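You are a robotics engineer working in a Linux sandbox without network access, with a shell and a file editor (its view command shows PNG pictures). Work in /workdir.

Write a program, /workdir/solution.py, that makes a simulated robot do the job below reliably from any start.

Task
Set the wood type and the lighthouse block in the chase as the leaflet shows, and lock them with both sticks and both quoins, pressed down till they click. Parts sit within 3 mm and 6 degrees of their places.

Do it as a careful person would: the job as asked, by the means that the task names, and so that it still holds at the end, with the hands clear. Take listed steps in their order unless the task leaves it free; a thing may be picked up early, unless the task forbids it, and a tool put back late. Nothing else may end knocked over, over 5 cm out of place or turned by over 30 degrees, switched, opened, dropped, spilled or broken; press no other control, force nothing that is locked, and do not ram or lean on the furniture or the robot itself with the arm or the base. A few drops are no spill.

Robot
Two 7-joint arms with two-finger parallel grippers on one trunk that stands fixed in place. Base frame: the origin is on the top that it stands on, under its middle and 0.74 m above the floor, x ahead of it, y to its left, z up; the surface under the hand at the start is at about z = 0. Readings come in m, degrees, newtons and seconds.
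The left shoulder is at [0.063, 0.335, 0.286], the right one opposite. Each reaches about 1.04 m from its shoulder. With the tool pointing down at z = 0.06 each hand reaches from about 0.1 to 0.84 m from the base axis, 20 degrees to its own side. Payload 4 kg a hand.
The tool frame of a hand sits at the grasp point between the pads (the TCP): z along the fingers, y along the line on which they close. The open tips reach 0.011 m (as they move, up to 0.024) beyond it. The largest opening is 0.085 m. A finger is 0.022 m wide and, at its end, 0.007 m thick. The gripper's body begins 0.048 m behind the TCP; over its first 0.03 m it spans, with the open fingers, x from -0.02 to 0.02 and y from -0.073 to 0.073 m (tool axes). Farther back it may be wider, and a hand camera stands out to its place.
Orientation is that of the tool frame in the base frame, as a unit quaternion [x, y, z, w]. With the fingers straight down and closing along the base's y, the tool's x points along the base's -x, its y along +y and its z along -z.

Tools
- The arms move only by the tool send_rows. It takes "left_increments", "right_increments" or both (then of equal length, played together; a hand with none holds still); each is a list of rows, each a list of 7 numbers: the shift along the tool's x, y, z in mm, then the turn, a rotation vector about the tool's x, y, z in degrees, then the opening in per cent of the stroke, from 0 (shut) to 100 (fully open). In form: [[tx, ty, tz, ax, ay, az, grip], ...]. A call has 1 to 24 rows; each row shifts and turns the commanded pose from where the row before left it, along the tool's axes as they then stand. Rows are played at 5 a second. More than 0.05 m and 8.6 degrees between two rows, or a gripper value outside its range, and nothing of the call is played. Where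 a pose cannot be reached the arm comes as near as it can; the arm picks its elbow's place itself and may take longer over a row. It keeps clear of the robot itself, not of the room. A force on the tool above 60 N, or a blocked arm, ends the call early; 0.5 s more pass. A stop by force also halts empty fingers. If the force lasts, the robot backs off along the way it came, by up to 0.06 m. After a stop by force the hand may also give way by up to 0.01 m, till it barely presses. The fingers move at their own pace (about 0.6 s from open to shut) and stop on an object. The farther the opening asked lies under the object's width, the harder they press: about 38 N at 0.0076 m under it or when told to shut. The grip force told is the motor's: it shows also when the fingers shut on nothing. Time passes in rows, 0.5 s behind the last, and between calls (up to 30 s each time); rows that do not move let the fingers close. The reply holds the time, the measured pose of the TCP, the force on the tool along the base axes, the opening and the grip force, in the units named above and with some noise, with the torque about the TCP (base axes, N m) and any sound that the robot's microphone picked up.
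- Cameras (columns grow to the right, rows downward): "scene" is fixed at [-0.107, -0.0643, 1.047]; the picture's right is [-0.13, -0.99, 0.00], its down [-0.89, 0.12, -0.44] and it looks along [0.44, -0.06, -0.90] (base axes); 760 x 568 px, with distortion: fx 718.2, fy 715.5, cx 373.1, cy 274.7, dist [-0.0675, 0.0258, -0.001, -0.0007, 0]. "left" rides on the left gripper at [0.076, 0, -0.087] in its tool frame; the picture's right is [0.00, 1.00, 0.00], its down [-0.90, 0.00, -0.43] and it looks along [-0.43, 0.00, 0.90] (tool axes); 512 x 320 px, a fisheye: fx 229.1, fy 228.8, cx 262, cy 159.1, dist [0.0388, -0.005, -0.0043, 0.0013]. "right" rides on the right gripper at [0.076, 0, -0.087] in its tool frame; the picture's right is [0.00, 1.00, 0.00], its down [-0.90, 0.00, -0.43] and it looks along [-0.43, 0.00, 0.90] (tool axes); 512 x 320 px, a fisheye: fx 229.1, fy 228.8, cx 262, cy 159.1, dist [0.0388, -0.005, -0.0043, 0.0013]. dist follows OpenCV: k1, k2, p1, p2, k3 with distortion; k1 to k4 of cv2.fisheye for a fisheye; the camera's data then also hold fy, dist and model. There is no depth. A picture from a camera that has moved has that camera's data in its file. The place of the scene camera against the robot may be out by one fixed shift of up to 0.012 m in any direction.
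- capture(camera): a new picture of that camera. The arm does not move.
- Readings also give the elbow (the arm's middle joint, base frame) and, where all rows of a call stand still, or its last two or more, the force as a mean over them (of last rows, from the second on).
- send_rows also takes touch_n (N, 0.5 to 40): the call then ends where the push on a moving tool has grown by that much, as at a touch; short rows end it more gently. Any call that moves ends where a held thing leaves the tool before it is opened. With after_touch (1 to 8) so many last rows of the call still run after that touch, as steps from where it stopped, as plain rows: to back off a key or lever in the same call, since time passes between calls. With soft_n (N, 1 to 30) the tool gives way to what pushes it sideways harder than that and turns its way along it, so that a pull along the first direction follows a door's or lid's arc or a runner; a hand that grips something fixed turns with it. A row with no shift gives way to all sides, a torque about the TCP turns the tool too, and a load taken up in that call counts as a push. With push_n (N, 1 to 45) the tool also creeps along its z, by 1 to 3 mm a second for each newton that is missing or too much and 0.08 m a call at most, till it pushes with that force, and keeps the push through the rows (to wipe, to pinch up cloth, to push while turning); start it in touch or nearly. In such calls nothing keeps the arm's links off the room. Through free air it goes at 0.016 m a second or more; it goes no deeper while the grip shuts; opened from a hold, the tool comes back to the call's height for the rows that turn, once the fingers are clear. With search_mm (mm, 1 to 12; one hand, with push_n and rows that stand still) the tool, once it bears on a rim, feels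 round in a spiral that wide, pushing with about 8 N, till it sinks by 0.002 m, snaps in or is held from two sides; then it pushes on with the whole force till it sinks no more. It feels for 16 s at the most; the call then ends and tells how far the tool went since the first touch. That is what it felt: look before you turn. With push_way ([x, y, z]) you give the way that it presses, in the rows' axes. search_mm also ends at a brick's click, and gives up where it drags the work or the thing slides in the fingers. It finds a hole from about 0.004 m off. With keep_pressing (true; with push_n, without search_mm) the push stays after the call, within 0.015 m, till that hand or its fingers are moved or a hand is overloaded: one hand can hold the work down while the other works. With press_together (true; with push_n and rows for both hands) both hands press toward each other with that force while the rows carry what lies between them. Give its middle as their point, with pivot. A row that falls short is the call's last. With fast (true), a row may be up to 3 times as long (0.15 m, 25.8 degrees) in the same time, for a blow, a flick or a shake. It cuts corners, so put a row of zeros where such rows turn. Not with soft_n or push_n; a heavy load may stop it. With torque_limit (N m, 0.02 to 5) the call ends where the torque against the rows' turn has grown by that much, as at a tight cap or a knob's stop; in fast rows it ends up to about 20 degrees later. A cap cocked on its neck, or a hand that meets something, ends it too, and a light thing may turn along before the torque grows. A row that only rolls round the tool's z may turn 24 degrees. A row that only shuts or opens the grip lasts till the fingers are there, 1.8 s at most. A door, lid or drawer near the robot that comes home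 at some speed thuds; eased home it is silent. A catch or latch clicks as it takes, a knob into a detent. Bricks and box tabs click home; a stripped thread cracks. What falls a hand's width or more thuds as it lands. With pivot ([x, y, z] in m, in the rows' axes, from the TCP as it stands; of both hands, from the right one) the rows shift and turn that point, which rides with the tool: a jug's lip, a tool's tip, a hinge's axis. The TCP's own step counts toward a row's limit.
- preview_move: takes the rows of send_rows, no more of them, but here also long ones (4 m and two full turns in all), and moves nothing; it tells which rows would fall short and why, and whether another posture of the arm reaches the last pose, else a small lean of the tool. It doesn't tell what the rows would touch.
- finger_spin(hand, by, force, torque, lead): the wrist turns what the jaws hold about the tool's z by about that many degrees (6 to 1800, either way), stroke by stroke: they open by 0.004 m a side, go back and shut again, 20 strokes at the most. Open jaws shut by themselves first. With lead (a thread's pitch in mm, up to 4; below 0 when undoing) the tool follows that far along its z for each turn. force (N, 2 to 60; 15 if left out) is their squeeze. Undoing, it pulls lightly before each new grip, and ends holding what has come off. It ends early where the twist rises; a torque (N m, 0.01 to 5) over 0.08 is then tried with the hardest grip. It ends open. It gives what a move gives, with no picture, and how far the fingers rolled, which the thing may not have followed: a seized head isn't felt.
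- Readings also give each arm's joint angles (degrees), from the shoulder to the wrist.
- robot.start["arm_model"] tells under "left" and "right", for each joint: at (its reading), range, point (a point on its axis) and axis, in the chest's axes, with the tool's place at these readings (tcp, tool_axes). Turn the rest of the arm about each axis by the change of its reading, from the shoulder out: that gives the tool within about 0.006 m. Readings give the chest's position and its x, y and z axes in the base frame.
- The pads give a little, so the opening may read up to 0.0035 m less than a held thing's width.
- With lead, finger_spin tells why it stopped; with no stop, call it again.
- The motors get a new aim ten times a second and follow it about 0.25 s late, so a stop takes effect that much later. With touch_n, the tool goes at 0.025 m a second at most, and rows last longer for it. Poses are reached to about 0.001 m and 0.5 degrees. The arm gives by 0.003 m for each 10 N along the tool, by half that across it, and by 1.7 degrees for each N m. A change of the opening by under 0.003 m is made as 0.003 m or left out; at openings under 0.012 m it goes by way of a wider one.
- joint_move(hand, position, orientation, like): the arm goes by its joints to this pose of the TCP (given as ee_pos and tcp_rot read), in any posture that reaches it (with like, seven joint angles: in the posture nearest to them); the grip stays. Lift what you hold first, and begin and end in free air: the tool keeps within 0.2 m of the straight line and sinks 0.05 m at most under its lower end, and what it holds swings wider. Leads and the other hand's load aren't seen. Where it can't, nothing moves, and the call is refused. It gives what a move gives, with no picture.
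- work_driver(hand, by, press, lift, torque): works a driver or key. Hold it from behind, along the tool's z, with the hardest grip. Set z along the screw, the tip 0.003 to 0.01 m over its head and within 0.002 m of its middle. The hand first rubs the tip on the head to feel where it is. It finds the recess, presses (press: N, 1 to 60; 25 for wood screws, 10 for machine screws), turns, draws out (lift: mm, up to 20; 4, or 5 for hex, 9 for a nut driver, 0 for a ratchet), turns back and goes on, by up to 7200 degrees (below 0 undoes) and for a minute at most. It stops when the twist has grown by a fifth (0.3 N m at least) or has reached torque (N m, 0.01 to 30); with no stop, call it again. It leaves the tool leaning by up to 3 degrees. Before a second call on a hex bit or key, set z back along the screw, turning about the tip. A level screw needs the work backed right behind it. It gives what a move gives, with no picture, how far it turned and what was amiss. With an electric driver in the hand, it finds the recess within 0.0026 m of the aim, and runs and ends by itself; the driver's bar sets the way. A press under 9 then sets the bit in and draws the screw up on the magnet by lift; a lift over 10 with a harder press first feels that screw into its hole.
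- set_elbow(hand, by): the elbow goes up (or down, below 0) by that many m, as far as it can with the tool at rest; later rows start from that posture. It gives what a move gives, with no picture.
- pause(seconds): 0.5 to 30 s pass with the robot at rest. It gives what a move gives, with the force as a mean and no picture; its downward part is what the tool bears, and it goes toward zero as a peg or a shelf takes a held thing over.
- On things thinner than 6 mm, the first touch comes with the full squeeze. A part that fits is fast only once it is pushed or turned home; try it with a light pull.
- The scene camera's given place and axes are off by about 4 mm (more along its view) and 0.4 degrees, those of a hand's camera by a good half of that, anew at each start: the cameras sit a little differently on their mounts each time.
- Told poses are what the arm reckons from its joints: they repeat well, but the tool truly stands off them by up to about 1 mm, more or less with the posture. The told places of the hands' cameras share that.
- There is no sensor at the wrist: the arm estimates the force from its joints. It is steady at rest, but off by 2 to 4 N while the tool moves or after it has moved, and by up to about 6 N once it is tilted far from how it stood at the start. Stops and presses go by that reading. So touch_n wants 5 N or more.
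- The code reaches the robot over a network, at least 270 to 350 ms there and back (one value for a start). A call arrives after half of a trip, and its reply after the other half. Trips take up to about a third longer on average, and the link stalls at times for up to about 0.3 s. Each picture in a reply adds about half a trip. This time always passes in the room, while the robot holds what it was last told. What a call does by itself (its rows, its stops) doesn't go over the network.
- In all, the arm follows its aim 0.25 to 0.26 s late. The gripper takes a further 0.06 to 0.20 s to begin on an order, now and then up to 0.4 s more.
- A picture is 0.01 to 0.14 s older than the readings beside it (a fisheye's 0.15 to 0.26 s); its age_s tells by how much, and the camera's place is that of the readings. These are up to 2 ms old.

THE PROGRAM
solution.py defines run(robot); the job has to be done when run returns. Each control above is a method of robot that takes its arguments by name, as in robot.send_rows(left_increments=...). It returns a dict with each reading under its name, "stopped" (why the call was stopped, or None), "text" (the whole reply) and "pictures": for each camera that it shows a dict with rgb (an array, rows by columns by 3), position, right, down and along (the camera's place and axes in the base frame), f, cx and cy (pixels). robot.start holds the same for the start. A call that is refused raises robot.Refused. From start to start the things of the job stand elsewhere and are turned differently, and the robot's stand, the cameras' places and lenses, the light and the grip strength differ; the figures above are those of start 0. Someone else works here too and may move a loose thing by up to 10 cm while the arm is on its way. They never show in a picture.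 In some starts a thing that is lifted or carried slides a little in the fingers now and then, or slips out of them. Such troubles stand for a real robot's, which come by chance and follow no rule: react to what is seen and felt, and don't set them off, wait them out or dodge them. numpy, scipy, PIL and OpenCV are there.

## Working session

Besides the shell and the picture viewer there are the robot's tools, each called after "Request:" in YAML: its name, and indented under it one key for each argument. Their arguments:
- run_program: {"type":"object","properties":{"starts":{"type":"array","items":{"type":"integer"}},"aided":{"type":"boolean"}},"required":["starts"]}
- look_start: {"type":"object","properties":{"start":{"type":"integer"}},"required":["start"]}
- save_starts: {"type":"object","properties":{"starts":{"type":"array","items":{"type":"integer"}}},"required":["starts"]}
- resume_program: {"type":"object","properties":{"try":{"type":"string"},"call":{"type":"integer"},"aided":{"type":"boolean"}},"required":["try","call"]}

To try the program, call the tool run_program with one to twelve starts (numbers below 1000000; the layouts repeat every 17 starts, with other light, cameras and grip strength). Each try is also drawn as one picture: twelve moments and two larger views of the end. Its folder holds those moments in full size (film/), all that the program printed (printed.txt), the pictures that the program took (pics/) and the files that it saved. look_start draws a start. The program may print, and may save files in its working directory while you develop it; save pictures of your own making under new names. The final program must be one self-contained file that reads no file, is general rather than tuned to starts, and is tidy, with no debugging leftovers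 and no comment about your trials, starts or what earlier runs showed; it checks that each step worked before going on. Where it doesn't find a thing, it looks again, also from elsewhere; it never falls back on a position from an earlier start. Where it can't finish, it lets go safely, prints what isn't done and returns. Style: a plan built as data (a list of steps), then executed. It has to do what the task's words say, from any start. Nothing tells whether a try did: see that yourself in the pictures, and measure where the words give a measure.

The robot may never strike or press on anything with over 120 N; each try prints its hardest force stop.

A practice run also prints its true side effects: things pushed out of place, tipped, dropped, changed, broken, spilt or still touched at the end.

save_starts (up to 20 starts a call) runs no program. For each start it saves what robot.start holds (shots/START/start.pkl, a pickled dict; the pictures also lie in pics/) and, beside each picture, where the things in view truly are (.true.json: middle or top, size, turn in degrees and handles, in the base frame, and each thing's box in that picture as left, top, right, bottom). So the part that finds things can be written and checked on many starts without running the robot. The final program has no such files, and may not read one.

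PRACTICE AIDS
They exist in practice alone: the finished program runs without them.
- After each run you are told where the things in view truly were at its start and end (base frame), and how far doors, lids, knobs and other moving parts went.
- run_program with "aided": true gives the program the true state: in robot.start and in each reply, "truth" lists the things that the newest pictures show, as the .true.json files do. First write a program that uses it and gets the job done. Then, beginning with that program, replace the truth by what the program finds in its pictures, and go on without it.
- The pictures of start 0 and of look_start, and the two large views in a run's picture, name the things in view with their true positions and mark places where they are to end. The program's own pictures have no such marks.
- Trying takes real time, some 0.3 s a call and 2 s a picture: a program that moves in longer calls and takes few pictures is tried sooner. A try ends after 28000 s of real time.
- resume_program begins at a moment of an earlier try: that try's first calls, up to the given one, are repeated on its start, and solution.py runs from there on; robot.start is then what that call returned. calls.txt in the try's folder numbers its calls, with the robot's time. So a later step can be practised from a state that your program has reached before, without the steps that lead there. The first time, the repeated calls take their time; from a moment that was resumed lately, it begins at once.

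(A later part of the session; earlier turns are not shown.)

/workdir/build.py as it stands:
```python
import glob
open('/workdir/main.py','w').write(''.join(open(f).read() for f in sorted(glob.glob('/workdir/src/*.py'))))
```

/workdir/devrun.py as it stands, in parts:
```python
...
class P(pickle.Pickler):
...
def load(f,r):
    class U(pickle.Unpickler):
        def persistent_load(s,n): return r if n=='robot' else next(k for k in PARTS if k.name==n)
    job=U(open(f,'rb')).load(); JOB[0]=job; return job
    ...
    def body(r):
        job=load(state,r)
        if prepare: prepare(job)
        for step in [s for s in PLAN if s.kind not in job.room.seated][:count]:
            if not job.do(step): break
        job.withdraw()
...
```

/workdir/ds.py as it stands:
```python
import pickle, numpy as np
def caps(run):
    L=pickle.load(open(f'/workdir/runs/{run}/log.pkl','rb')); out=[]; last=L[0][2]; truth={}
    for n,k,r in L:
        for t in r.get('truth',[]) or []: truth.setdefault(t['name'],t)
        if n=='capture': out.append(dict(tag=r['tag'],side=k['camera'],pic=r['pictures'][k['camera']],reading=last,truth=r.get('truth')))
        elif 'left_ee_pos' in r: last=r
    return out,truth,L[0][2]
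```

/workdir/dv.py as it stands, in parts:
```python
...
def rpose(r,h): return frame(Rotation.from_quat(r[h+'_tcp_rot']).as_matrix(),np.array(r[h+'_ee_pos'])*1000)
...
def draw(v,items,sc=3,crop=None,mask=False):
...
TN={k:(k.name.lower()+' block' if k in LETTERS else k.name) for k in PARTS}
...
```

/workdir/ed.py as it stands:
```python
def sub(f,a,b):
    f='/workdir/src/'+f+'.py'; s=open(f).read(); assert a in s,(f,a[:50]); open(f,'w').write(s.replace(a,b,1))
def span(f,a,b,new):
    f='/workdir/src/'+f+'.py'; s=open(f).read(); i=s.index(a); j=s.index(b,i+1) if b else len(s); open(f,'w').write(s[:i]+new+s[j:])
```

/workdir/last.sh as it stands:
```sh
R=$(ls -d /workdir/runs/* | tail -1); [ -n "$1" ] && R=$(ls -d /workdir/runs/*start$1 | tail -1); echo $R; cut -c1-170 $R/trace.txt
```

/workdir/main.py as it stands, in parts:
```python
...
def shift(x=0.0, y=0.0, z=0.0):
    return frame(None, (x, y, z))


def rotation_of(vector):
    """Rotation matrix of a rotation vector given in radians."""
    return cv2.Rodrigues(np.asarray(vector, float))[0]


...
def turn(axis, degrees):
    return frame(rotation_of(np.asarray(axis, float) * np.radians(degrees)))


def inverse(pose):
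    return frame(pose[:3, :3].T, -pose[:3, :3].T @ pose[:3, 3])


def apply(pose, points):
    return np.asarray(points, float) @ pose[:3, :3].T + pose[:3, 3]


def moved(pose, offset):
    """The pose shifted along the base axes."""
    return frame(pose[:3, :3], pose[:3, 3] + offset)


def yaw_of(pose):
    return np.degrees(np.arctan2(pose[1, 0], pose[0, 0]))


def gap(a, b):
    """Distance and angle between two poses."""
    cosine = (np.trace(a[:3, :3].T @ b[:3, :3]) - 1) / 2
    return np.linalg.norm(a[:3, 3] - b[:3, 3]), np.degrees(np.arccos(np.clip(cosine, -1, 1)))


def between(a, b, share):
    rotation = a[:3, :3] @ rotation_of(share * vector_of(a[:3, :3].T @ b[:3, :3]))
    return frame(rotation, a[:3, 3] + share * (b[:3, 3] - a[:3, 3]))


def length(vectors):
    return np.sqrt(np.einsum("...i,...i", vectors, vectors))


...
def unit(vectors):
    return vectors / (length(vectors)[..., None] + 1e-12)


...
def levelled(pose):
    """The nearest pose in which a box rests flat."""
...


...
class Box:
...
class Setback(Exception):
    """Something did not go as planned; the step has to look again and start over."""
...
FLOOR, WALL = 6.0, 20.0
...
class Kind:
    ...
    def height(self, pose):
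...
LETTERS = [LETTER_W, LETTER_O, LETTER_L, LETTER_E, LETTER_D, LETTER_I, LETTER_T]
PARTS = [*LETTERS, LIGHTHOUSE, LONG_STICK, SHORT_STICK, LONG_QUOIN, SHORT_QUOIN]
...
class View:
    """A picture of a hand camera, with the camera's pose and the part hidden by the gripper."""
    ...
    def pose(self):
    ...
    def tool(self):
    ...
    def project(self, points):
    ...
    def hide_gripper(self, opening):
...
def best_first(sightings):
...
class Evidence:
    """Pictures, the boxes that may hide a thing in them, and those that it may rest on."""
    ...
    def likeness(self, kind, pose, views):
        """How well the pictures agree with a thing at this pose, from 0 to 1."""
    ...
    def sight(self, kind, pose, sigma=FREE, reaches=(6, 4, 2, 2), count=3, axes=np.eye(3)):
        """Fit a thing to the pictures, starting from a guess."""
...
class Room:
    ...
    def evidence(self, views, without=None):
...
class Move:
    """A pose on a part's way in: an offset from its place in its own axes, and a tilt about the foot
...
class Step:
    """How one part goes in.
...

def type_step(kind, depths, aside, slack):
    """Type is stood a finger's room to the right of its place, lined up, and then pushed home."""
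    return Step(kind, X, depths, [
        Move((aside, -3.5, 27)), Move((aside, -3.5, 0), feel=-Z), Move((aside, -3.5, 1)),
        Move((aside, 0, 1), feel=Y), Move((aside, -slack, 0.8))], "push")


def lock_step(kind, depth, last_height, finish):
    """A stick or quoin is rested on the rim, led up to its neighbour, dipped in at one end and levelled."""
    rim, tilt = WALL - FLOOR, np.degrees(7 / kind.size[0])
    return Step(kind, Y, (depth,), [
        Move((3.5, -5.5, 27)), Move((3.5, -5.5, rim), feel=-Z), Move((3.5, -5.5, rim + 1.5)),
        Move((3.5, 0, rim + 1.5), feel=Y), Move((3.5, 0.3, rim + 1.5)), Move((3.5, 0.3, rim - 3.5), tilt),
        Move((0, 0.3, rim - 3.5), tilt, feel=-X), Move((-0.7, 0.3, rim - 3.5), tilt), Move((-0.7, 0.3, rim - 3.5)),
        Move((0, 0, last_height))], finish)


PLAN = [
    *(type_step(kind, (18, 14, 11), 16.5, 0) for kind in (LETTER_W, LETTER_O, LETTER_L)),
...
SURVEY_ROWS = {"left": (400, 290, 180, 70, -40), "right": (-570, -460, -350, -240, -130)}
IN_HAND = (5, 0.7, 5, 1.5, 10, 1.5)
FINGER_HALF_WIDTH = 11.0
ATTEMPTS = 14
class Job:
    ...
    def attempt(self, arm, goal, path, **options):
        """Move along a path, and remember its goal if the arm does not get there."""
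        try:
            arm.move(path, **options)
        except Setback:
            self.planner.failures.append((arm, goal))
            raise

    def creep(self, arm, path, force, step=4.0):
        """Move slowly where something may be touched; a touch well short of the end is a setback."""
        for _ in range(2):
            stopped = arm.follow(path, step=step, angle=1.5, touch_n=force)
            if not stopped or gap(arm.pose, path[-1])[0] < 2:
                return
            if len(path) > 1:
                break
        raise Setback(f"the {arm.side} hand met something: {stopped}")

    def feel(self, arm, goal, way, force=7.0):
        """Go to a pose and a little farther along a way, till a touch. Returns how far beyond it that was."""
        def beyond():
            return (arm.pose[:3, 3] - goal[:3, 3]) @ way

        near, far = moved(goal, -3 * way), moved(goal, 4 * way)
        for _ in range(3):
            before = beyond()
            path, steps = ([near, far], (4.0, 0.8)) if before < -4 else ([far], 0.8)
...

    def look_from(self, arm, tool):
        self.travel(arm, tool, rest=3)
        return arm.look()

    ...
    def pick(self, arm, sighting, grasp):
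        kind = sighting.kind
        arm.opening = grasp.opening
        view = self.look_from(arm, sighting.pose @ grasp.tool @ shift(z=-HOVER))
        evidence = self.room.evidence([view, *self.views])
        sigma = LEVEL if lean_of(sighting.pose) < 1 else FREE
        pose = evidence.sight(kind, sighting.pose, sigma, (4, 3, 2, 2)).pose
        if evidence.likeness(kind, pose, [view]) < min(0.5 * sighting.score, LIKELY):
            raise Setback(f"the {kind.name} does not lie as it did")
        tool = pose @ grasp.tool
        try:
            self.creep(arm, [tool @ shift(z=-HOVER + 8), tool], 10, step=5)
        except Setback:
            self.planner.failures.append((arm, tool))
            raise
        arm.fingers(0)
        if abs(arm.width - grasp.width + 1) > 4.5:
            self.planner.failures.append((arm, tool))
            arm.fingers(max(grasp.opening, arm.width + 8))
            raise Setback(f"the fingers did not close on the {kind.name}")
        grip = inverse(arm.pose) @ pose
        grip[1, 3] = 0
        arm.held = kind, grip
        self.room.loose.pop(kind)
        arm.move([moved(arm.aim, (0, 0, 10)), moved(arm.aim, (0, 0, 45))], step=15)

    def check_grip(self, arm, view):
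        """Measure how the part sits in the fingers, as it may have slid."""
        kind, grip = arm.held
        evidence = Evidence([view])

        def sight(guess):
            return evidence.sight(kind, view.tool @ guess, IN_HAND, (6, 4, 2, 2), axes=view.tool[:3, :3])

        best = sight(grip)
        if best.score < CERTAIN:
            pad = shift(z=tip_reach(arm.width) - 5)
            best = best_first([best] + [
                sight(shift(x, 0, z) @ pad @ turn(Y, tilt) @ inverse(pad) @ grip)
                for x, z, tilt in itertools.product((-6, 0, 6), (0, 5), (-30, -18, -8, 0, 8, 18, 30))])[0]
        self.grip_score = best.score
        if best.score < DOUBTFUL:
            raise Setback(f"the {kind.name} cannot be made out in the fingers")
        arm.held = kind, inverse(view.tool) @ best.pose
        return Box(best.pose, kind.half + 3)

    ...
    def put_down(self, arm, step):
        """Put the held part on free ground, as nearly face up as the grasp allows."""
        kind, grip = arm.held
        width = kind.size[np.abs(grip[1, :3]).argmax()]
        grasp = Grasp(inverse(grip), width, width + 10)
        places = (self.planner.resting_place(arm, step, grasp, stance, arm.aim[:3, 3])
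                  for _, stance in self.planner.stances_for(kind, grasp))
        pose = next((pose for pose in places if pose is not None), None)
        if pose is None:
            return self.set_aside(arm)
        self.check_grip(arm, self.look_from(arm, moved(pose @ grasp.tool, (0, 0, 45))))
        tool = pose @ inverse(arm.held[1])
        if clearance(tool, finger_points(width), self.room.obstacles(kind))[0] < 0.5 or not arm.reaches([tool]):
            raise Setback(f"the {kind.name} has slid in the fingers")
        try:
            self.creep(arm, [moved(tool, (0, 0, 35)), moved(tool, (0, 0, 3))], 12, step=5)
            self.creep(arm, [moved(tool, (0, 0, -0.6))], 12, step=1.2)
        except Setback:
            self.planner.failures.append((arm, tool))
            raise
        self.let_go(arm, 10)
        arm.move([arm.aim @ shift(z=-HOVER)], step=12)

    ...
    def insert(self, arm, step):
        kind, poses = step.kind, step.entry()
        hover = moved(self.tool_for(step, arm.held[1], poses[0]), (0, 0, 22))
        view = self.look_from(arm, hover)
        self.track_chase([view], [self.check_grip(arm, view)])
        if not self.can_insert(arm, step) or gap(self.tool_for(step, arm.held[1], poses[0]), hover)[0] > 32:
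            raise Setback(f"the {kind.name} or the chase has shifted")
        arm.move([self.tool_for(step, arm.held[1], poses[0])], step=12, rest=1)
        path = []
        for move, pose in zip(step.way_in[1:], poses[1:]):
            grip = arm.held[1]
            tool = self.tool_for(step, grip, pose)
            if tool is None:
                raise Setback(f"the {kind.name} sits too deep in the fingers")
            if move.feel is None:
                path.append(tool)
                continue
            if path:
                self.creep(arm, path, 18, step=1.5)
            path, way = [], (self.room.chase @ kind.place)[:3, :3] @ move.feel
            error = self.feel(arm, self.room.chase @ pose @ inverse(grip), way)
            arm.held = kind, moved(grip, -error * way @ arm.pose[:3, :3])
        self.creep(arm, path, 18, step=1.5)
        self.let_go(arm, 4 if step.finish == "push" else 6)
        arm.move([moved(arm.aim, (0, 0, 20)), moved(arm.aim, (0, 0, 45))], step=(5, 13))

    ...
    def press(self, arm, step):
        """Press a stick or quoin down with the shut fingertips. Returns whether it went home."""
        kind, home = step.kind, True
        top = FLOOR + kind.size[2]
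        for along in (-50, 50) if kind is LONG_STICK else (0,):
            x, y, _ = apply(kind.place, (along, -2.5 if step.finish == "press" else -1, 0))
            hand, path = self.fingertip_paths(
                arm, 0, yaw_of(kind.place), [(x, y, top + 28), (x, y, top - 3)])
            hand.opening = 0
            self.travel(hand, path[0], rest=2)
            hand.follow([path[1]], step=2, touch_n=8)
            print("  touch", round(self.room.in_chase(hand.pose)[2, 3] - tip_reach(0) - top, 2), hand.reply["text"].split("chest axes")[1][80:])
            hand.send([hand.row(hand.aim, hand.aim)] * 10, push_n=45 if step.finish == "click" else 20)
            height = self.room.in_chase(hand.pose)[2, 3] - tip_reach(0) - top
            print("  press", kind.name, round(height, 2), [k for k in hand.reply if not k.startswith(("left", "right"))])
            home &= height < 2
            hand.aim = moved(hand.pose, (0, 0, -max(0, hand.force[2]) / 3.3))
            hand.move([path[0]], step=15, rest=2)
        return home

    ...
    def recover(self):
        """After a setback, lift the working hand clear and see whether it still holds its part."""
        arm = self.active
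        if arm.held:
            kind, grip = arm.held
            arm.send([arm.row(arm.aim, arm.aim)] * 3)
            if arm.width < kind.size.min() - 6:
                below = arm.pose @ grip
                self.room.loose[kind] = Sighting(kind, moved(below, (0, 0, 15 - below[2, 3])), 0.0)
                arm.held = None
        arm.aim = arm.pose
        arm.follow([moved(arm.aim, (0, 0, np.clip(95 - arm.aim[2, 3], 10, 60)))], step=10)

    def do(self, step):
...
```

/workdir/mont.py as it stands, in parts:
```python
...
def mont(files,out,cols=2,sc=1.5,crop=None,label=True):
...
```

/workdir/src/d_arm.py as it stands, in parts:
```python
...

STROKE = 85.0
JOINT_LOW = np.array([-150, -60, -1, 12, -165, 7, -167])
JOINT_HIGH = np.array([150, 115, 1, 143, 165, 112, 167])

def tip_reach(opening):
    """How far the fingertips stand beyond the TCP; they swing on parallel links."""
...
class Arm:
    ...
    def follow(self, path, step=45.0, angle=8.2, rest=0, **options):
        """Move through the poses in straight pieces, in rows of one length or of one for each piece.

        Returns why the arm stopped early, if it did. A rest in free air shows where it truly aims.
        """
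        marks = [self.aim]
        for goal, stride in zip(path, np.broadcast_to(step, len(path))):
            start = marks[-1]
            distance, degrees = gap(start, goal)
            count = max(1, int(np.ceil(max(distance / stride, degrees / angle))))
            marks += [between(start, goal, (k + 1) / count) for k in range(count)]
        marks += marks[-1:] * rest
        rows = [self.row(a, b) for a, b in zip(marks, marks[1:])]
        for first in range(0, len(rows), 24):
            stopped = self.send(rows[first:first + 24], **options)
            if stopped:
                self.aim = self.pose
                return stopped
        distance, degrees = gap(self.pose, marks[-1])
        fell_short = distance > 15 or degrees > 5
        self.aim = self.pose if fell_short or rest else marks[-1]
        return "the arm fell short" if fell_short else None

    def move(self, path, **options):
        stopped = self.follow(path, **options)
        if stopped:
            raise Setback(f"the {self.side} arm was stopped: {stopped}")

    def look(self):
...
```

View /workdir/v/a.png

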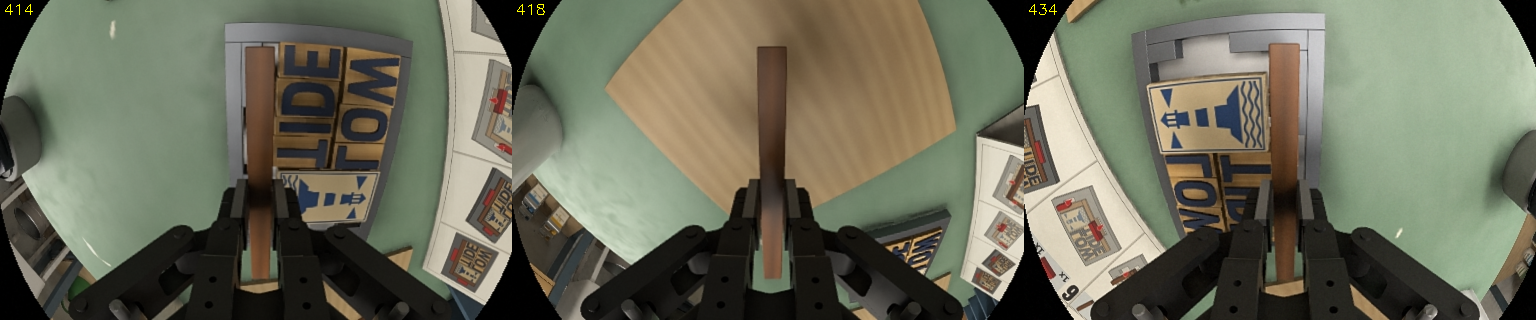

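```bash
cd /workdir && cat > tr.py <<'E'
"""python tr.py RUN pattern idx..: truth in the program's chase frame, relative to place"""
import sys,pickle,glob,re
from main import *
from dv import TN
np.set_printoptions(precision=1,suppress=True,linewidth=200,floatmode='fixed')
run=sorted(glob.glob('/workdir/runs/*%s*'%sys.argv[1]))[-1]; L=pickle.load(open(run+'/log.pkl','rb')); B=L[0][1].get('base',0); K={v:k for k,v in TN.items()}
for i in map(int,sys.argv[3:]):
    r=L[i-B][2]; c=r['tag']['chase']; o=[]
    for q in r.get('truth') or []:
        if re.search(sys.argv[2],q['name']) and q['name'] in K:
            k=K[q['name']]; o.append('%s %s y%.0f t%d h%d-%d'%(k.name[7] if k in LETTERS else k.name,apply(inverse(c),np.array(q['centre'])*1000)-k.place[:3,3],(q['yaw']-yaw_of(c)+45)%90-45,q['tilt'],*np.round(np.array(q['foot_top_z'])*1000)))
    print(i,' | '.join(o))
E
python tr.py 009 'letter [deito]|long st|light' 434 436 437 438 439 440
```

```text
434 O [-1.6 -2.2  0.5] y0 t0 h6-29 | E [-1.9 -3.1  0.5] y0 t0 h6-29 | D [-2.2 -4.3  0.5] y0 t0 h6-29 | I [-1.6 -4.6  0.5] y0 t0 h6-29 | T [-1.9 -6.4  0.5] y0 t0 h6-29 | lighthouse block [-1.2 -1.5  0.5] y0 t0 h6-29 | long stick [ 1.9 -6.4 47.5] y-1 t1 h53-73
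436 O [-0.2 -1.1  0.5] y-0 t0 h6-29 | E [-0.6 -1.9  0.5] y-0 t0 h6-29 | D [-0.9 -3.1  0.5] y-0 t0 h6-29 | I [-0.3 -3.5  0.5] y-0 t0 h6-29 | T [-0.6 -5.3  0.5] y-0 t0 h6-29 | lighthouse block [ 0.2 -0.5  0.5] y-0 t0 h6-29 | long stick [ 3.2 -5.3 14.5] y-0 t0 h20-39
437 O [-0.2 -1.1  0.5] y-0 t0 h6-29 | E [-0.6 -1.9  0.5] y-0 t0 h6-29 | D [-0.9 -3.1  0.5] y-0 t0 h6-29 | I [-0.3 -3.5  0.5] y-0 t0 h6-29 | T [-0.6 -5.3  0.5] y-0 t0 h6-29 | lighthouse block [ 0.2 -0.5  0.5] y-0 t0 h6-29 | long stick [ 3.2 -5.3 15.5] y-0 t1 h20-42
438 O [0.3 1.1 0.5] y-0 t0 h6-29 | E [-0.1  0.3  0.5] y-0 t0 h6-29 | D [0.0 1.2 0.5] y-0 t0 h6-29 | I [-0.3  0.6  0.5] y-0 t0 h6-29 | T [-0.2  1.0  0.5] y-0 t0 h6-29 | lighthouse block [-0.0  0.4  0.5] y-0 t0 h6-29 | long stick [ 3.6  1.0 15.5] y-0 t1 h20-42
439 O [0.3 1.1 0.5] y-0 t0 h6-29 | E [-0.1  0.3  0.5] y-0 t0 h6-29 | D [0.0 1.2 0.5] y-0 t0 h6-29 | I [-0.3  0.6  0.5] y-0 t0 h6-29 | T [-0.2  1.0  0.5] y-0 t0 h6-29 | lighthouse block [-0.0  0.4  0.5] y-0 t0 h6-29 | long stick [ 3.6  1.0 15.5] y-0 t1 h20-42
440 O [0.3 1.1 0.5] y-0 t0 h6-29 | E [-0.1  0.3  0.5] y-0 t0 h6-29 | D [-0.4 -0.9  0.5] y-0 t0 h6-29 | I [ 0.2 -1.3  0.5] y-0 t0 h6-29 | T [-0.2  1.0  0.5] y-0 t0 h6-29 | lighthouse block [-0.0  0.4  0.5] y-0 t0 h6-29 | long stick [ 2.8  3.9 50.5] y-0 t1 h56-77
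```

```bash
cd /workdir && python - <<'E'
from ed import *
span('d_arm','''            if stopped:
                self.aim = self.pose''','    def move(','''            if stopped:
                line = [between(a, b, share) for a, b in zip(marks, marks[1:]) for share in np.arange(0, 1, 0.1)]
                nearest = min(line, key=lambda pose: sum(gap(pose, self.pose)))
                self.aim = nearest if "row's line" in stopped else self.pose
                return stopped
        distance, degrees = gap(self.pose, marks[-1])
        if distance > 15 or degrees > 5:
            self.aim = self.pose
            return "the arm fell short"
        self.aim = between(marks[-1], self.pose, 0 if not rest else 0.5 if distance < 2 else 1)
        return None

''')
sub('d_arm','STROKE = 85.0\n','STROKE = 85.0\nSTIFFNESS = 2.1  # newtons for each millimetre that a tool is held back from its aim\n')
span('h_job','    def creep(','    def look_from','''    def creep(self, arm, path, force, step=4.0):
        """Move slowly where something may be in the way."""
        if arm.follow(path, step=step, angle=1.5, touch_n=force) or gap(arm.pose, path[-1])[0] > 3.5:
            raise Setback(f"something is in the way of the {arm.side} hand")

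    def feel(self, arm, goal, way, path=()):
        """Aim a little beyond a pose and let the arm's give take up the rest. Returns how far beyond it got."""
        for lead in (3.0, 6.0):
            stopped = arm.follow([*path, moved(goal, lead * way)], step=3.0, angle=1.5, touch_n=17)
            beyond, path = (arm.pose[:3, 3] - goal[:3, 3]) @ way, ()
            print("  felt", np.round(way, 1), lead, round(beyond, 1))
            if stopped or beyond < -3.5:
                raise Setback(f"something is in the way of the {arm.side} hand")
            if beyond < lead - 1.5:
                return beyond
        raise Setback(f"the {arm.side} hand did not meet what it felt for")

''')
sub('h_job','''            if path:
                self.creep(arm, path, 18, step=1.5)
            path, way = [], (self.room.chase @ kind.place)[:3, :3] @ move.feel
            error = self.feel(arm, self.room.chase @ pose @ inverse(grip), way)
            arm.held = kind, moved(grip, -error * way @ arm.pose[:3, :3])
        self.creep(arm, path, 18, step=1.5)
''','''            way = (self.room.chase @ kind.place)[:3, :3] @ move.feel
            error = self.feel(arm, self.room.chase @ pose @ inverse(grip), way, path)
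            arm.held, path = (kind, moved(grip, -error * way @ arm.pose[:3, :3])), []
        self.creep(arm, path, 17, step=2)
''')
sub('h_job','IN_HAND = (5, 0.7, 5, 1.5, 10, 1.5)\n','HELD_FAST, SLIPPED = (0.25, 0.15, 0.2, 0.2, 0.3, 0.2), (2, 0.3, 2, 0.3, 4, 0.3)\n')
span('h_job','        def sight(guess):','        self.grip_score','''        def sight(guess, sigma):
            return evidence.sight(kind, view.tool @ guess, sigma, (5, 3, 2, 2), axes=view.tool[:3, :3])

        best = sight(grip, HELD_FAST)
        if best.score < 0.5:
            pad = shift(z=tip_reach(arm.width) - 5)
            slid = best_first(
                sight(shift(x, 0, z) @ pad @ turn(Y, tilt) @ inverse(pad) @ grip, SLIPPED)
                for x, z, tilt in itertools.product((-6, 0, 6), (0, 5), (-30, -18, -8, 0, 8, 18, 30)))[0]
            best = slid if slid.score > 1.3 * best.score else best
''')
sub('h_job','''        grip = inverse(arm.pose) @ pose
        grip[1, 3] = 0
''','''        grip = inverse(arm.pose) @ pose
        grip[:3, :3] = rotation_of(np.cross(grip[:3, :3] @ grasp.tool[:3, 1], Y)) @ grip[:3, :3]
        grip[1, 3] = 0
''')
span('h_job','''            self.creep(arm, [moved(tool, (0, 0, 35))''','''        except Setback''','''            height = -self.feel(arm, tool, -Z, [moved(tool, (0, 0, 35))])
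            arm.move([moved(tool, (0, 0, height + 0.3))])
''')
sub('h_job','-max(0, hand.force[2]) / 3.3','-max(0, hand.force[2]) / STIFFNESS')
sub('h_job','''        arm.aim = arm.pose
        arm.follow([moved(arm.aim, (0, 0, np.clip(95 - arm.aim[2, 3], 10, 60)))], step=10)
''','''        lag = arm.pose[:3, 3] - arm.aim[:3, 3]
        eased = moved(arm.aim, lag + 2 * unit(lag) * (length(lag) > 1.5))
        arm.follow([eased, eased, moved(eased, (0, 0, np.clip(95 - eased[2, 3], 10, 60)))], step=10, rest=2)
''')
span('g_steps','def type_step','PLAN =','''def type_step(kind, depths, aside, slack):
    """Type is stood a finger's room to the right of its place, lined up, and then pushed home."""
    return Step(kind, X, depths, [
        Move((aside, -3.5, 27)), Move((aside, -3.5, 0), feel=-Z), Move((aside, -3.5, 1.2)),
        Move((aside, 0, 1.2), feel=Y), Move((aside, -slack, 0.8))], "push")


def lock_step(kind, depth, last_height, finish):
    """A stick or quoin is rested on the rim, led up to its neighbour, dipped in at one end and levelled."""
    rim, tilt = WALL - FLOOR, np.degrees(7 / kind.size[0])
    return Step(kind, Y, (depth,), [
        Move((3.5, -6, 27)), Move((3.5, -6, rim), feel=-Z), Move((3.5, -6, rim + 1.8)),
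        Move((3.5, 0, rim + 1.8), feel=Y), Move((3.5, 1, rim + 1.8)), Move((3.5, 1, rim - 4), tilt),
        Move((0, 1, rim - 4), tilt, feel=-X), Move((-1.5, 1, rim - 4), tilt), Move((-1.5, 1, rim - 4)),
        Move((-0.5, 0.3, last_height))], finish)


''')
E
python build.py
```

```text
(no output)
```

Request:
resume_program:
  try: "008_start0"
  call: 404
  aided: true

```text
start 0: the program ran to its end; ended at 1226 s after 88 calls; force stops 0; side effects: none; picture: runs/010_start0/film.png
truly, at the start (base frame, m): iron chase middle [0.345, -0.117, 0.01], turned -105.0 degrees; letter w block middle [0.284, 0.27, 0.021], turned -59.0 degrees; letter o block middle [0.388, 0.138, 0.021], turned -91.0 degrees; letter l block middle [0.443, 0.176, 0.021], turned 26.0 degrees; letter e block middle [0.471, 0.269, 0.012], turned 67.0 degrees; letter d block middle [0.35, 0.288, 0.021], turned 153.0 degrees; letter i block middle [0.206, 0.164, 0.021], turned -169.0 degrees; letter t block middle [0.258, 0.127, 0.021], turned -75.0 degrees; lighthouse block middle [0.4, -0.338, 0.021], turned 90.0 degrees; short stick middle [0.417, -0.507, 0.019], turned 118.0 degrees; long stick middle [0.286, -0.496, 0.019], turned -38.0 degrees; short quoin middle [0.43, -0.416, 0.016], turned -101.0 degrees; long quoin middle [0.297, -0.321, 0.016], turned -104.0 degrees; forme leaflet middle [0.588, -0.147, 0.133], turned -89.0 degrees; furniture board middle [0.34, -0.4, 0.005], turned -90.0 degrees; type board middle [0.322, 0.185, 0.005], turned -85.0 degrees
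truly, at the end (base frame, m): iron chase middle [0.345, -0.117, 0.01], turned -105.0 degrees; letter w block middle [0.397, -0.06, 0.018], turned -105.0 degrees; letter o block middle [0.388, -0.094, 0.018], turned 75.0 degrees; letter l block middle [0.38, -0.12, 0.018], turned -105.0 degrees; letter e block middle [0.356, -0.041, 0.018], turned -105.0 degrees; letter d block middle [0.349, -0.066, 0.018], turned -105.0 degrees; letter i block middle [0.344, -0.087, 0.018], turned 75.0 degrees; letter t block middle [0.338, -0.107, 0.018], turned -105.0 degrees; lighthouse block middle [0.349, -0.152, 0.018], turned -105.0 degrees; short stick middle [0.34, -0.186, 0.016], turned -15.0 degrees; long stick middle [0.309, -0.101, 0.016], turned 75.0 degrees; short quoin middle [0.43, -0.416, 0.016], turned -101.0 degrees; long quoin middle [0.339, 0.134, 0.02], turned 40.0 degrees; blue t-shirt middle [0.331, 0.438, 0.032], its own corners (two of the hem, then the upper outer ends) [[0.335, 0.359, 0.001], [0.327, 0.431, 0.001], [0.429, 0.487, 0.001], [0.254, 0.383, 0.001]], the middle of its top edge [0.353, 0.522, 0.005], 21% lying open; furniture board middle [0.34, -0.4, 0.005], turned -90.0 degrees; yellow cloth middle [0.327, -0.725, 0.021], its own corners [[0.269, -0.7, 0.001], [0.299, -0.81, 0.001], [0.358, -0.815, 0.001], [0.422, -0.613, 0.002]], 27% lying open
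long quoin: the right hand did not meet what it felt for
long quoin: the right hand did not meet what it felt for
long quoin: the right hand did not meet what it felt for
calls 89 t 231 cpu 6
```

```bash
cd /workdir && bash last.sh; python lg.py 010 414 428; python lg.py 010 470 482
```

```text
/workdir/runs/010_start0
404-406 inspect ls 0.66 [ 286. -497.   18.] lean 0 turns 0
406-411 pick right w 14.1/14.0 tz -1.00
   grip 0.57 [0.1 0.  0. ] [ 0.  -0.  -0.1]
   chase 0.85 [0.8 0.2] yaw -0.06
  felt [ 0.  0. -1.] 3.0 -0.1
  felt [ 1.  -0.3  0. ] 3.0 0.9
  felt [0.3 1.  0. ] 3.0 2.3
  felt [0.3 1.  0. ] 6.0 2.7
411-422 insert 
  touch -0.44 and): the force on the tool changed by as much as was asked; the commanded pose now lies on the row's line, as far along as the tool got
  press long stick -0.54 ['stopped', 'text', 't', 'chest position', 'chest axes', 'truth', 'pictures']
  touch -0.33 and): the force on the tool changed by as much as was asked; the commanded pose now lies on the row's line, as far along as the tool got
  press long stick -0.43 ['stopped', 'text', 't', 'chest position', 'chest axes', 'truth', 'pictures']
422-430 press True
   chase 0.77 [-0.7 -0. ] yaw -0.05
  home? long stick [0.  0.4 0. ] 0.1 0.37
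404-432 do ls True t=69
432-434 inspect ss 0.55 [ 417. -508.   18.] lean 0 turns 0
434-439 pick right w 14.1/14.0 tz -1.00
   grip 0.45 [-0.2 -0.  -0. ] [-0.  -0.  -0.1]
   chase 0.78 [-1.1  0.3] yaw 0.20
  felt [ 0.  0. -1.] 3.0 0.1
  felt [0.3 1.  0. ] 3.0 2.0
  felt [0.3 1.  0. ] 6.0 2.5
  felt [-1.   0.3 -0. ] 3.0 1.1
439-451 insert 
  touch -0.12 and): the force on the tool changed by as much as was asked; the commanded pose now lies on the row's line, as far along as the tool got
  press short stick -0.32 ['stopped', 'text', 't', 'chest position', 'chest axes', 'truth', 'pictures']
451-455 press True
   chase 0.77 [ 0.6 -0.5] yaw -0.32
  home? short stick [-1.4 -0.5  0. ] 0.3 0.68
432-457 do ss True t=132
457-459 inspect lq 0.65 [ 296. -322.   16.] lean 0 turns 1
459-465 pick right w 56.0/56.0 tz -0.86
   grip 0.35 [-5.4  0.   5.9] [-0.1  3.2  0.1]
  felt [-0. -0. -1.] 3.0 2.3
  felt [-0. -0. -1.] 6.0 5.1
465-470 put_down SETBACK
long quoin: the right hand did not meet what it felt for
   grip 0.40 [-0. -0. -0.] [-0.   0.1  0. ]
  felt [-0. -0. -1.] 3.0 2.8
  felt [-0. -0. -1.] 6.0 5.8
472-477 put_down SETBACK
long quoin: the right hand did not meet what it felt for
   grip 0.41 [0. 0. 0.] [-0.  0.  0.]
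  felt [-0. -0. -1.] 3.0 2.6
  felt [-0. -0. -1.] 6.0 5.8
479-484 put_down SETBACK
long quoin: the right hand did not meet what it felt for
457-486 do lq False t=217
486-491 set_aside 
414 capture
415 r 3 tip [ -2.2 -44.4  47.2] part [ 3.3 -6.1 27.5] y-180 zx [-0.1 -0.1] w14.1 F [-0.2  1.9 -1.1]  
416 r 6 tip [ -1.9 -44.3  33.8] part [ 3.6 -6.0 14.1] y180 zx [0.3 0.0] w14.1 F [-0.5  0.9  8.1] touch=17 
417 r 6 tip [ -1.4 -37.6  35.6] part [ 4.2  0.7 15.8] y-180 zx [ 0.4 -0.3] w14.1 F [-1.0 -1.4  0.5] touch=17 
418 r 6 tip [ -8.5 -37.5  33.0] part [-2.8 -0.0 13.2] y180 zx [2.6 0.0] w14.1 F [-0.2  1.1 -0.5] touch=17 
419 r 2 tip [ -8.8 -37.5  33.2] part [-3.0  0.0 13.3] y180 zx [ 3.0 -0.1] w14.1 F [5.5 0.0 1.7] touch=17 
420 r 4 tip [ -8.4 -37.9  31.0] part [-0.1 -0.4 11.1] y180 zx [ 0.6 -0.0] w14.1 F [ 0.1  0.5 -0.9] touch=17 
421 r 1 tip [ -8.7 -37.7  31.3]  y180 zx [ 0.1 -0.1] w20.0 F [-1.8  0.5 -0.5]  
422 r 6 tip [ -8.8 -37.2  76.6]  y180 zx [0.4 0.1] w20.0 F [-0.5  1.9 -1.2]  
423 r 6 tip [-55.9 -41.1  53.1]  y180 zx [0.2 0.0] w0.0 F [-0.4  1.1 -0.1]  
424 r 16 tip [-56.1 -40.8  24.6]  y180 zx [0.2 0.0] w0.0 F [-1.6  0.6  0.4] touch=8 stopped in row 16
425 r 10 tip [-56.2 -40.7  24.5]  y180 zx [ 0.0 -0.0] w0.0 F [ 2.8 -0.9 20.0] push_=20 
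426 r 5 tip [-55.7 -41.0  54.4]  y-180 zx [ 0.0 -0.0] w0.0 F [-1.1  1.3 -1.2]  
427 r 8 tip [ 44.2 -41.4  53.5]  y-180 zx [ 0.0 -0.0] w0.0 F [-0.3  1.9  0.2]  
428 r 16 tip [ 44.1 -40.6  24.7]  y-180 zx [ 0.0 -0.0] w0.0 F [ 0.3  2.3 -0.6] touch=8 stopped in row 16
470 r 1 tip [228.6  89.8  22.7] part [239.6 140.8  -2.0] y-145 zx [-38.8 -28.0] w56.0 F [-2.2 -0.2 -2.1] touch=17 
471 r 3 tip [228.5  89.7  22.8] part [239.6 140.7  -1.9] y-145 zx [-38.8 -28.0] w56.0 F [-2.3 -0.3 -2.2]  
472 r 10 tip [228.0  89.5  83.4] part [239.1 140.6  58.7] y-145 zx [-38.8 -28.0] w56.0 F [-1.7  1.3 -3.3]  
473 r 24 tip [241.3   7.1  76.4] part [255.7  51.5  59.3] y80 zx [ 18.8 -41.1] w56.0 F [ 0.7 -1.1 -3.3]  
474 r 22 tip [205.6  83.2  73.4] part [220.8 135.4  48.7] y-4 zx [47.7 -3.8] w56.0 F [ 0.3 -0.8 -0.6]  
475 capture
476 r 17 tip [205.4  82.9  25.0] part [220.7 135.1   0.2] y-4 zx [47.7 -3.8] w56.0 F [-0.3 -0.7  0.0] touch=17 
477 r 1 tip [205.4  83.0  22.0] part [220.6 135.2  -2.8] y-4 zx [47.7 -3.8] w56.0 F [-0.2 -1.4 -0.5] touch=17 
478 r 3 tip [205.3  82.9  22.2] part [220.6 135.1  -2.6] y-4 zx [47.7 -3.8] w56.0 F [-0.1 -1.4 -0.3]  
479 r 10 tip [205.2  82.6  82.0] part [220.4 134.8  57.2] y-4 zx [47.7 -3.8] w56.0 F [ 1.7 -0.8 -0.4]  
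480 r 24 tip [-16.0 -98.1  74.7] part [  1.4 -52.2  56.4] y148 zx [  8.8 -39.9] w56.0 F [-0.1 -0.0 -2.5]  
481 r 20 tip [-224.2  -73.9   74.7] part [-212.6  -23.4   50.0] y-124 zx [-27.3 -39.2] w56.0 F [-1.5  0.0 -3.5]  
482 capture
```

```bash
cd /workdir && cat > hand.py <<'E'
"""python hand.py RUN idx..: in-hand pictures with the believed grip drawn (before check)"""
import sys,pickle,glob
from main import *
from dv import draw,rpose
from mont import mont
import rec
run=sorted(glob.glob('/workdir/runs/*%s*'%sys.argv[1]))[-1]; L=pickle.load(open(run+'/log.pkl','rb')); B=L[0][1].get('base',0); K={k.name:k for k in PARTS}
class U(pickle.Unpickler):
    def persistent_load(s,n): return K.get(n)
job=U(open(sorted(glob.glob(run+'/state_*.pkl'))[-1],'rb')).load(); cams={a.side:a.camera for a in job.arms}
def view(i):
    h=L[i-B][1]['camera']; v=View(L[i-B][2]['pictures'][h],cams[h]); v.raw=L[i-B][2]['pictures'][h]['rgb']; v.hide_gripper(L[i-B-1][2][h+'_grip_width']*1000); v.side=h; return v
if __name__=='__main__':
    ims=[]
    for i in map(int,sys.argv[2:]):
        while L[i-B][0]!='capture': i+=1
        v=view(i); n,g=L[i-B][2]['tag']['held'][v.side]; k=K[n]; T=v.tool@g
        print(i,n,'%.2f'%(e:=Evidence([v])).likeness(k,T,[v]),e.detail.round(2))
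        ims.append(draw(v,[(k.edges,T,[Box(T@k.body.pose,k.body.half)])],3,(T[:3,3],75),True))
    mont(ims,'v/a.png',4,.9)
E
python hand.py 010 414 440 466 474
```

```text
414 long stick 0.54 [0.99 1.   0.97 0.78]
443 short stick 0.42 [0.97 1.   1.   0.63]
468 long quoin 0.13 [0.82 1.   1.   0.31]
475 long quoin 0.39 [0.98 1.   1.   0.73]
```

View /workdir/v/a.png

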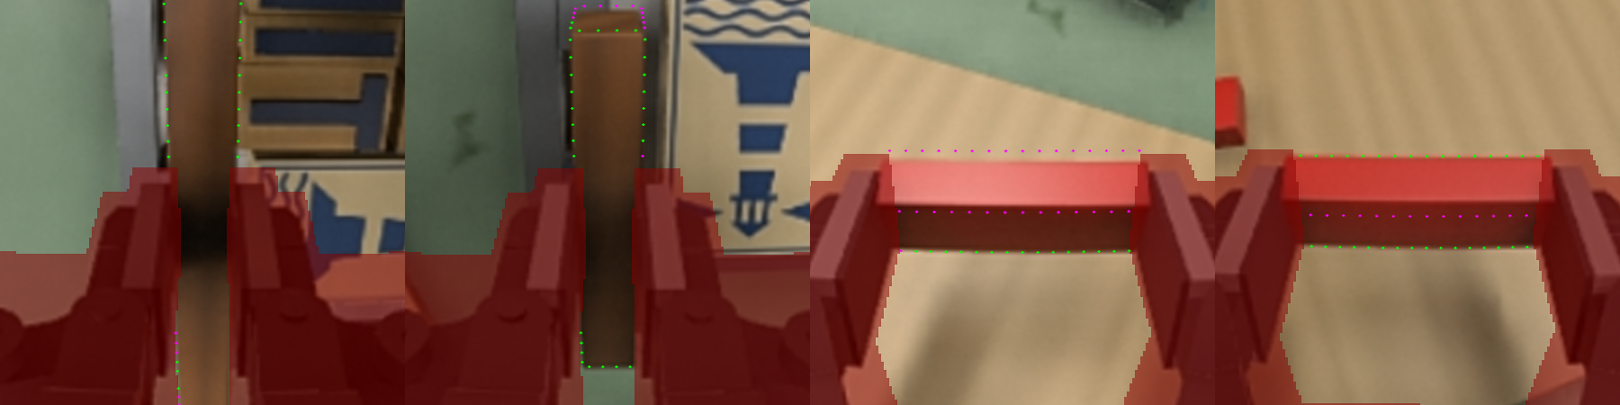

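```bash
cd /workdir && cat > slip.py <<'E'
"""python slip.py RUN [all]: believed held pose against the truth (aided runs); prints changes"""
import sys,pickle,glob
from main import *
from dv import TN,rpose
np.set_printoptions(precision=1,suppress=True,linewidth=200,floatmode='fixed')
run=sorted(glob.glob('/workdir/runs/*%s*'%sys.argv[1]))[-1]; L=pickle.load(open(run+'/log.pkl','rb')); B=L[0][1].get('base',0); K={k.name:k for k in PARTS}; last=None
for i,(n,k,r) in enumerate(L):
    if n!='send_rows' or not r['tag'] or not r['tag']['held']: last=None if n=='send_rows' else last; continue
    for h,(nm,g) in r['tag']['held'].items():
        k=K[nm]; T=rpose(r,h); P=T@g; q=[q for q in r.get('truth') or [] if q['name']==TN[k]]
        if not q: continue
        q=q[0]; loc=apply(inverse(T),np.array(q['centre'])*1000); ext=1000*np.diff(q['foot_top_z'])[0]-k.height(P)
        cur=np.r_[loc,ext,g[:3,3]]
        if last is None or np.abs(cur-last).max()>1.7 or len(sys.argv)>2:
            print(i+B,nm,'true-believed',loc-g[:3,3],'extent %.1f'%ext,'tilt',q['tilt'],'tz %.2f'%T[2,2],'z%.0f'%T[2,3],'F%.0f'%np.linalg.norm(r[h+'_wrist_force'])); last=cur
E
python slip.py 010 all | tail -22 | head -12; python - <<'E'
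import pickle
L=pickle.load(open('/workdir/runs/010_start0/log.pkl','rb'))
for i in (459,464,465,466,467,491): print(i,[q for q in L[i-404][2]['truth'] if q['name']=='long quoin'])
E
```

```text
465 long quoin true-believed [-0.0 -0.1  0.5] extent 0.8 tilt 90 tz -0.86 z78 F3
466 long quoin true-believed [0.6 0.4 0.0] extent -0.0 tilt 180 tz -0.51 z74 F2
467 long quoin true-believed [ 0.5  0.4 -0.0] extent -0.1 tilt 180 tz -0.51 z74 F2
469 long quoin true-believed [ 6.1  0.2 -5.7] extent 0.8 tilt 177 tz -0.55 z36 F3
470 long quoin true-believed [ 5.8  0.0 -5.7] extent 0.8 tilt 177 tz -0.55 z34 F3
471 long quoin true-believed [ 5.7  0.1 -5.8] extent -0.2 tilt 177 tz -0.55 z34 F3
472 long quoin true-believed [ 6.3  0.2 -5.6] extent 0.8 tilt 177 tz -0.55 z94 F4
473 long quoin true-believed [ 5.3 -0.3 -5.9] extent 1.8 tilt 71 tz -0.62 z88 F4
474 long quoin true-believed [ 5.1  0.8 -5.5] extent 0.9 tilt 177 tz -0.55 z84 F1
476 long quoin true-believed [ 5.6  0.5 -5.6] extent 0.9 tilt 177 tz -0.55 z36 F1
477 long quoin true-believed [ 5.6  0.6 -5.6] extent 0.9 tilt 177 tz -0.55 z33 F2
478 long quoin true-believed [ 5.5  0.5 -5.5] extent 0.9 tilt 177 tz -0.55 z33 F1
459 [{'name': 'long quoin', 'centre': [0.297, -0.321, 0.016], 'size': [0.056, 0.014, 0.022], 'yaw': -104.0, 'tilt': 90, 'foot_top_z': [0.009, 0.023]}]
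464 [{'name': 'long quoin', 'centre': [0.296, -0.321, 0.016], 'size': [0.056, 0.014, 0.022], 'yaw': -103.0, 'tilt': 90, 'foot_top_z': [0.009, 0.023]}]
465 [{'name': 'long quoin', 'centre': [0.296, -0.322, 0.06], 'size': [0.056, 0.014, 0.022], 'yaw': -103.0, 'tilt': 90, 'foot_top_z': [0.053, 0.068]}]
466 [{'name': 'long quoin', 'centre': [0.37, -0.36, 0.065], 'size': [0.056, 0.014, 0.022], 'yaw': 19.0, 'tilt': 180, 'foot_top_z': [0.054, 0.076]}]
467 [{'name': 'long quoin', 'centre': [0.37, -0.36, 0.065], 'size': [0.056, 0.014, 0.022], 'yaw': 20.0, 'tilt': 180, 'foot_top_z': [0.054, 0.076]}]
491 [{'name': 'long quoin', 'centre': [0.339, 0.134, 0.02], 'size': [0.056, 0.014, 0.022], 'yaw': 40.0, 'tilt': 180, 'foot_top_z': [0.009, 0.031]}]
```

```bash
cd /workdir && cat > t6.py <<'E'
import sys; sys.argv=['','010']
from hand import *
ims=[]
g0=L[467-B][2]['tag']['held']['right'][1]
for i in (459,461,468,475,482):
    while L[i-B][0]!='capture': i+=1
    v=view(i); k=LONG_QUOIN
    T=v.tool@g0 if i>465 else rpose(L[464-B][2],'right')@g0
    im=cv2.resize(v.raw[...,::-1],None,fx=5,fy=5,interpolation=cv2.INTER_CUBIC).copy()
    for p in v.project(apply(T,k.edges.points[::2])): cv2.circle(im,tuple(((p+.5)*5).astype(int)),1,(0,255,0),-1)
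    c=(v.project(T[:3,3])*5).astype(int); ims.append(im[max(0,c[1]-200):c[1]+200,c[0]-260:c[0]+260])
s=cv2.imread('/workdir/start0/pics/000_scene.png'); ims.append(cv2.resize(s[150:230,305:409],None,fx=5,fy=5,interpolation=cv2.INTER_CUBIC))
mont(ims,'v/a.png',3,1)
E
python t6.py
```

```text
(no output)
```

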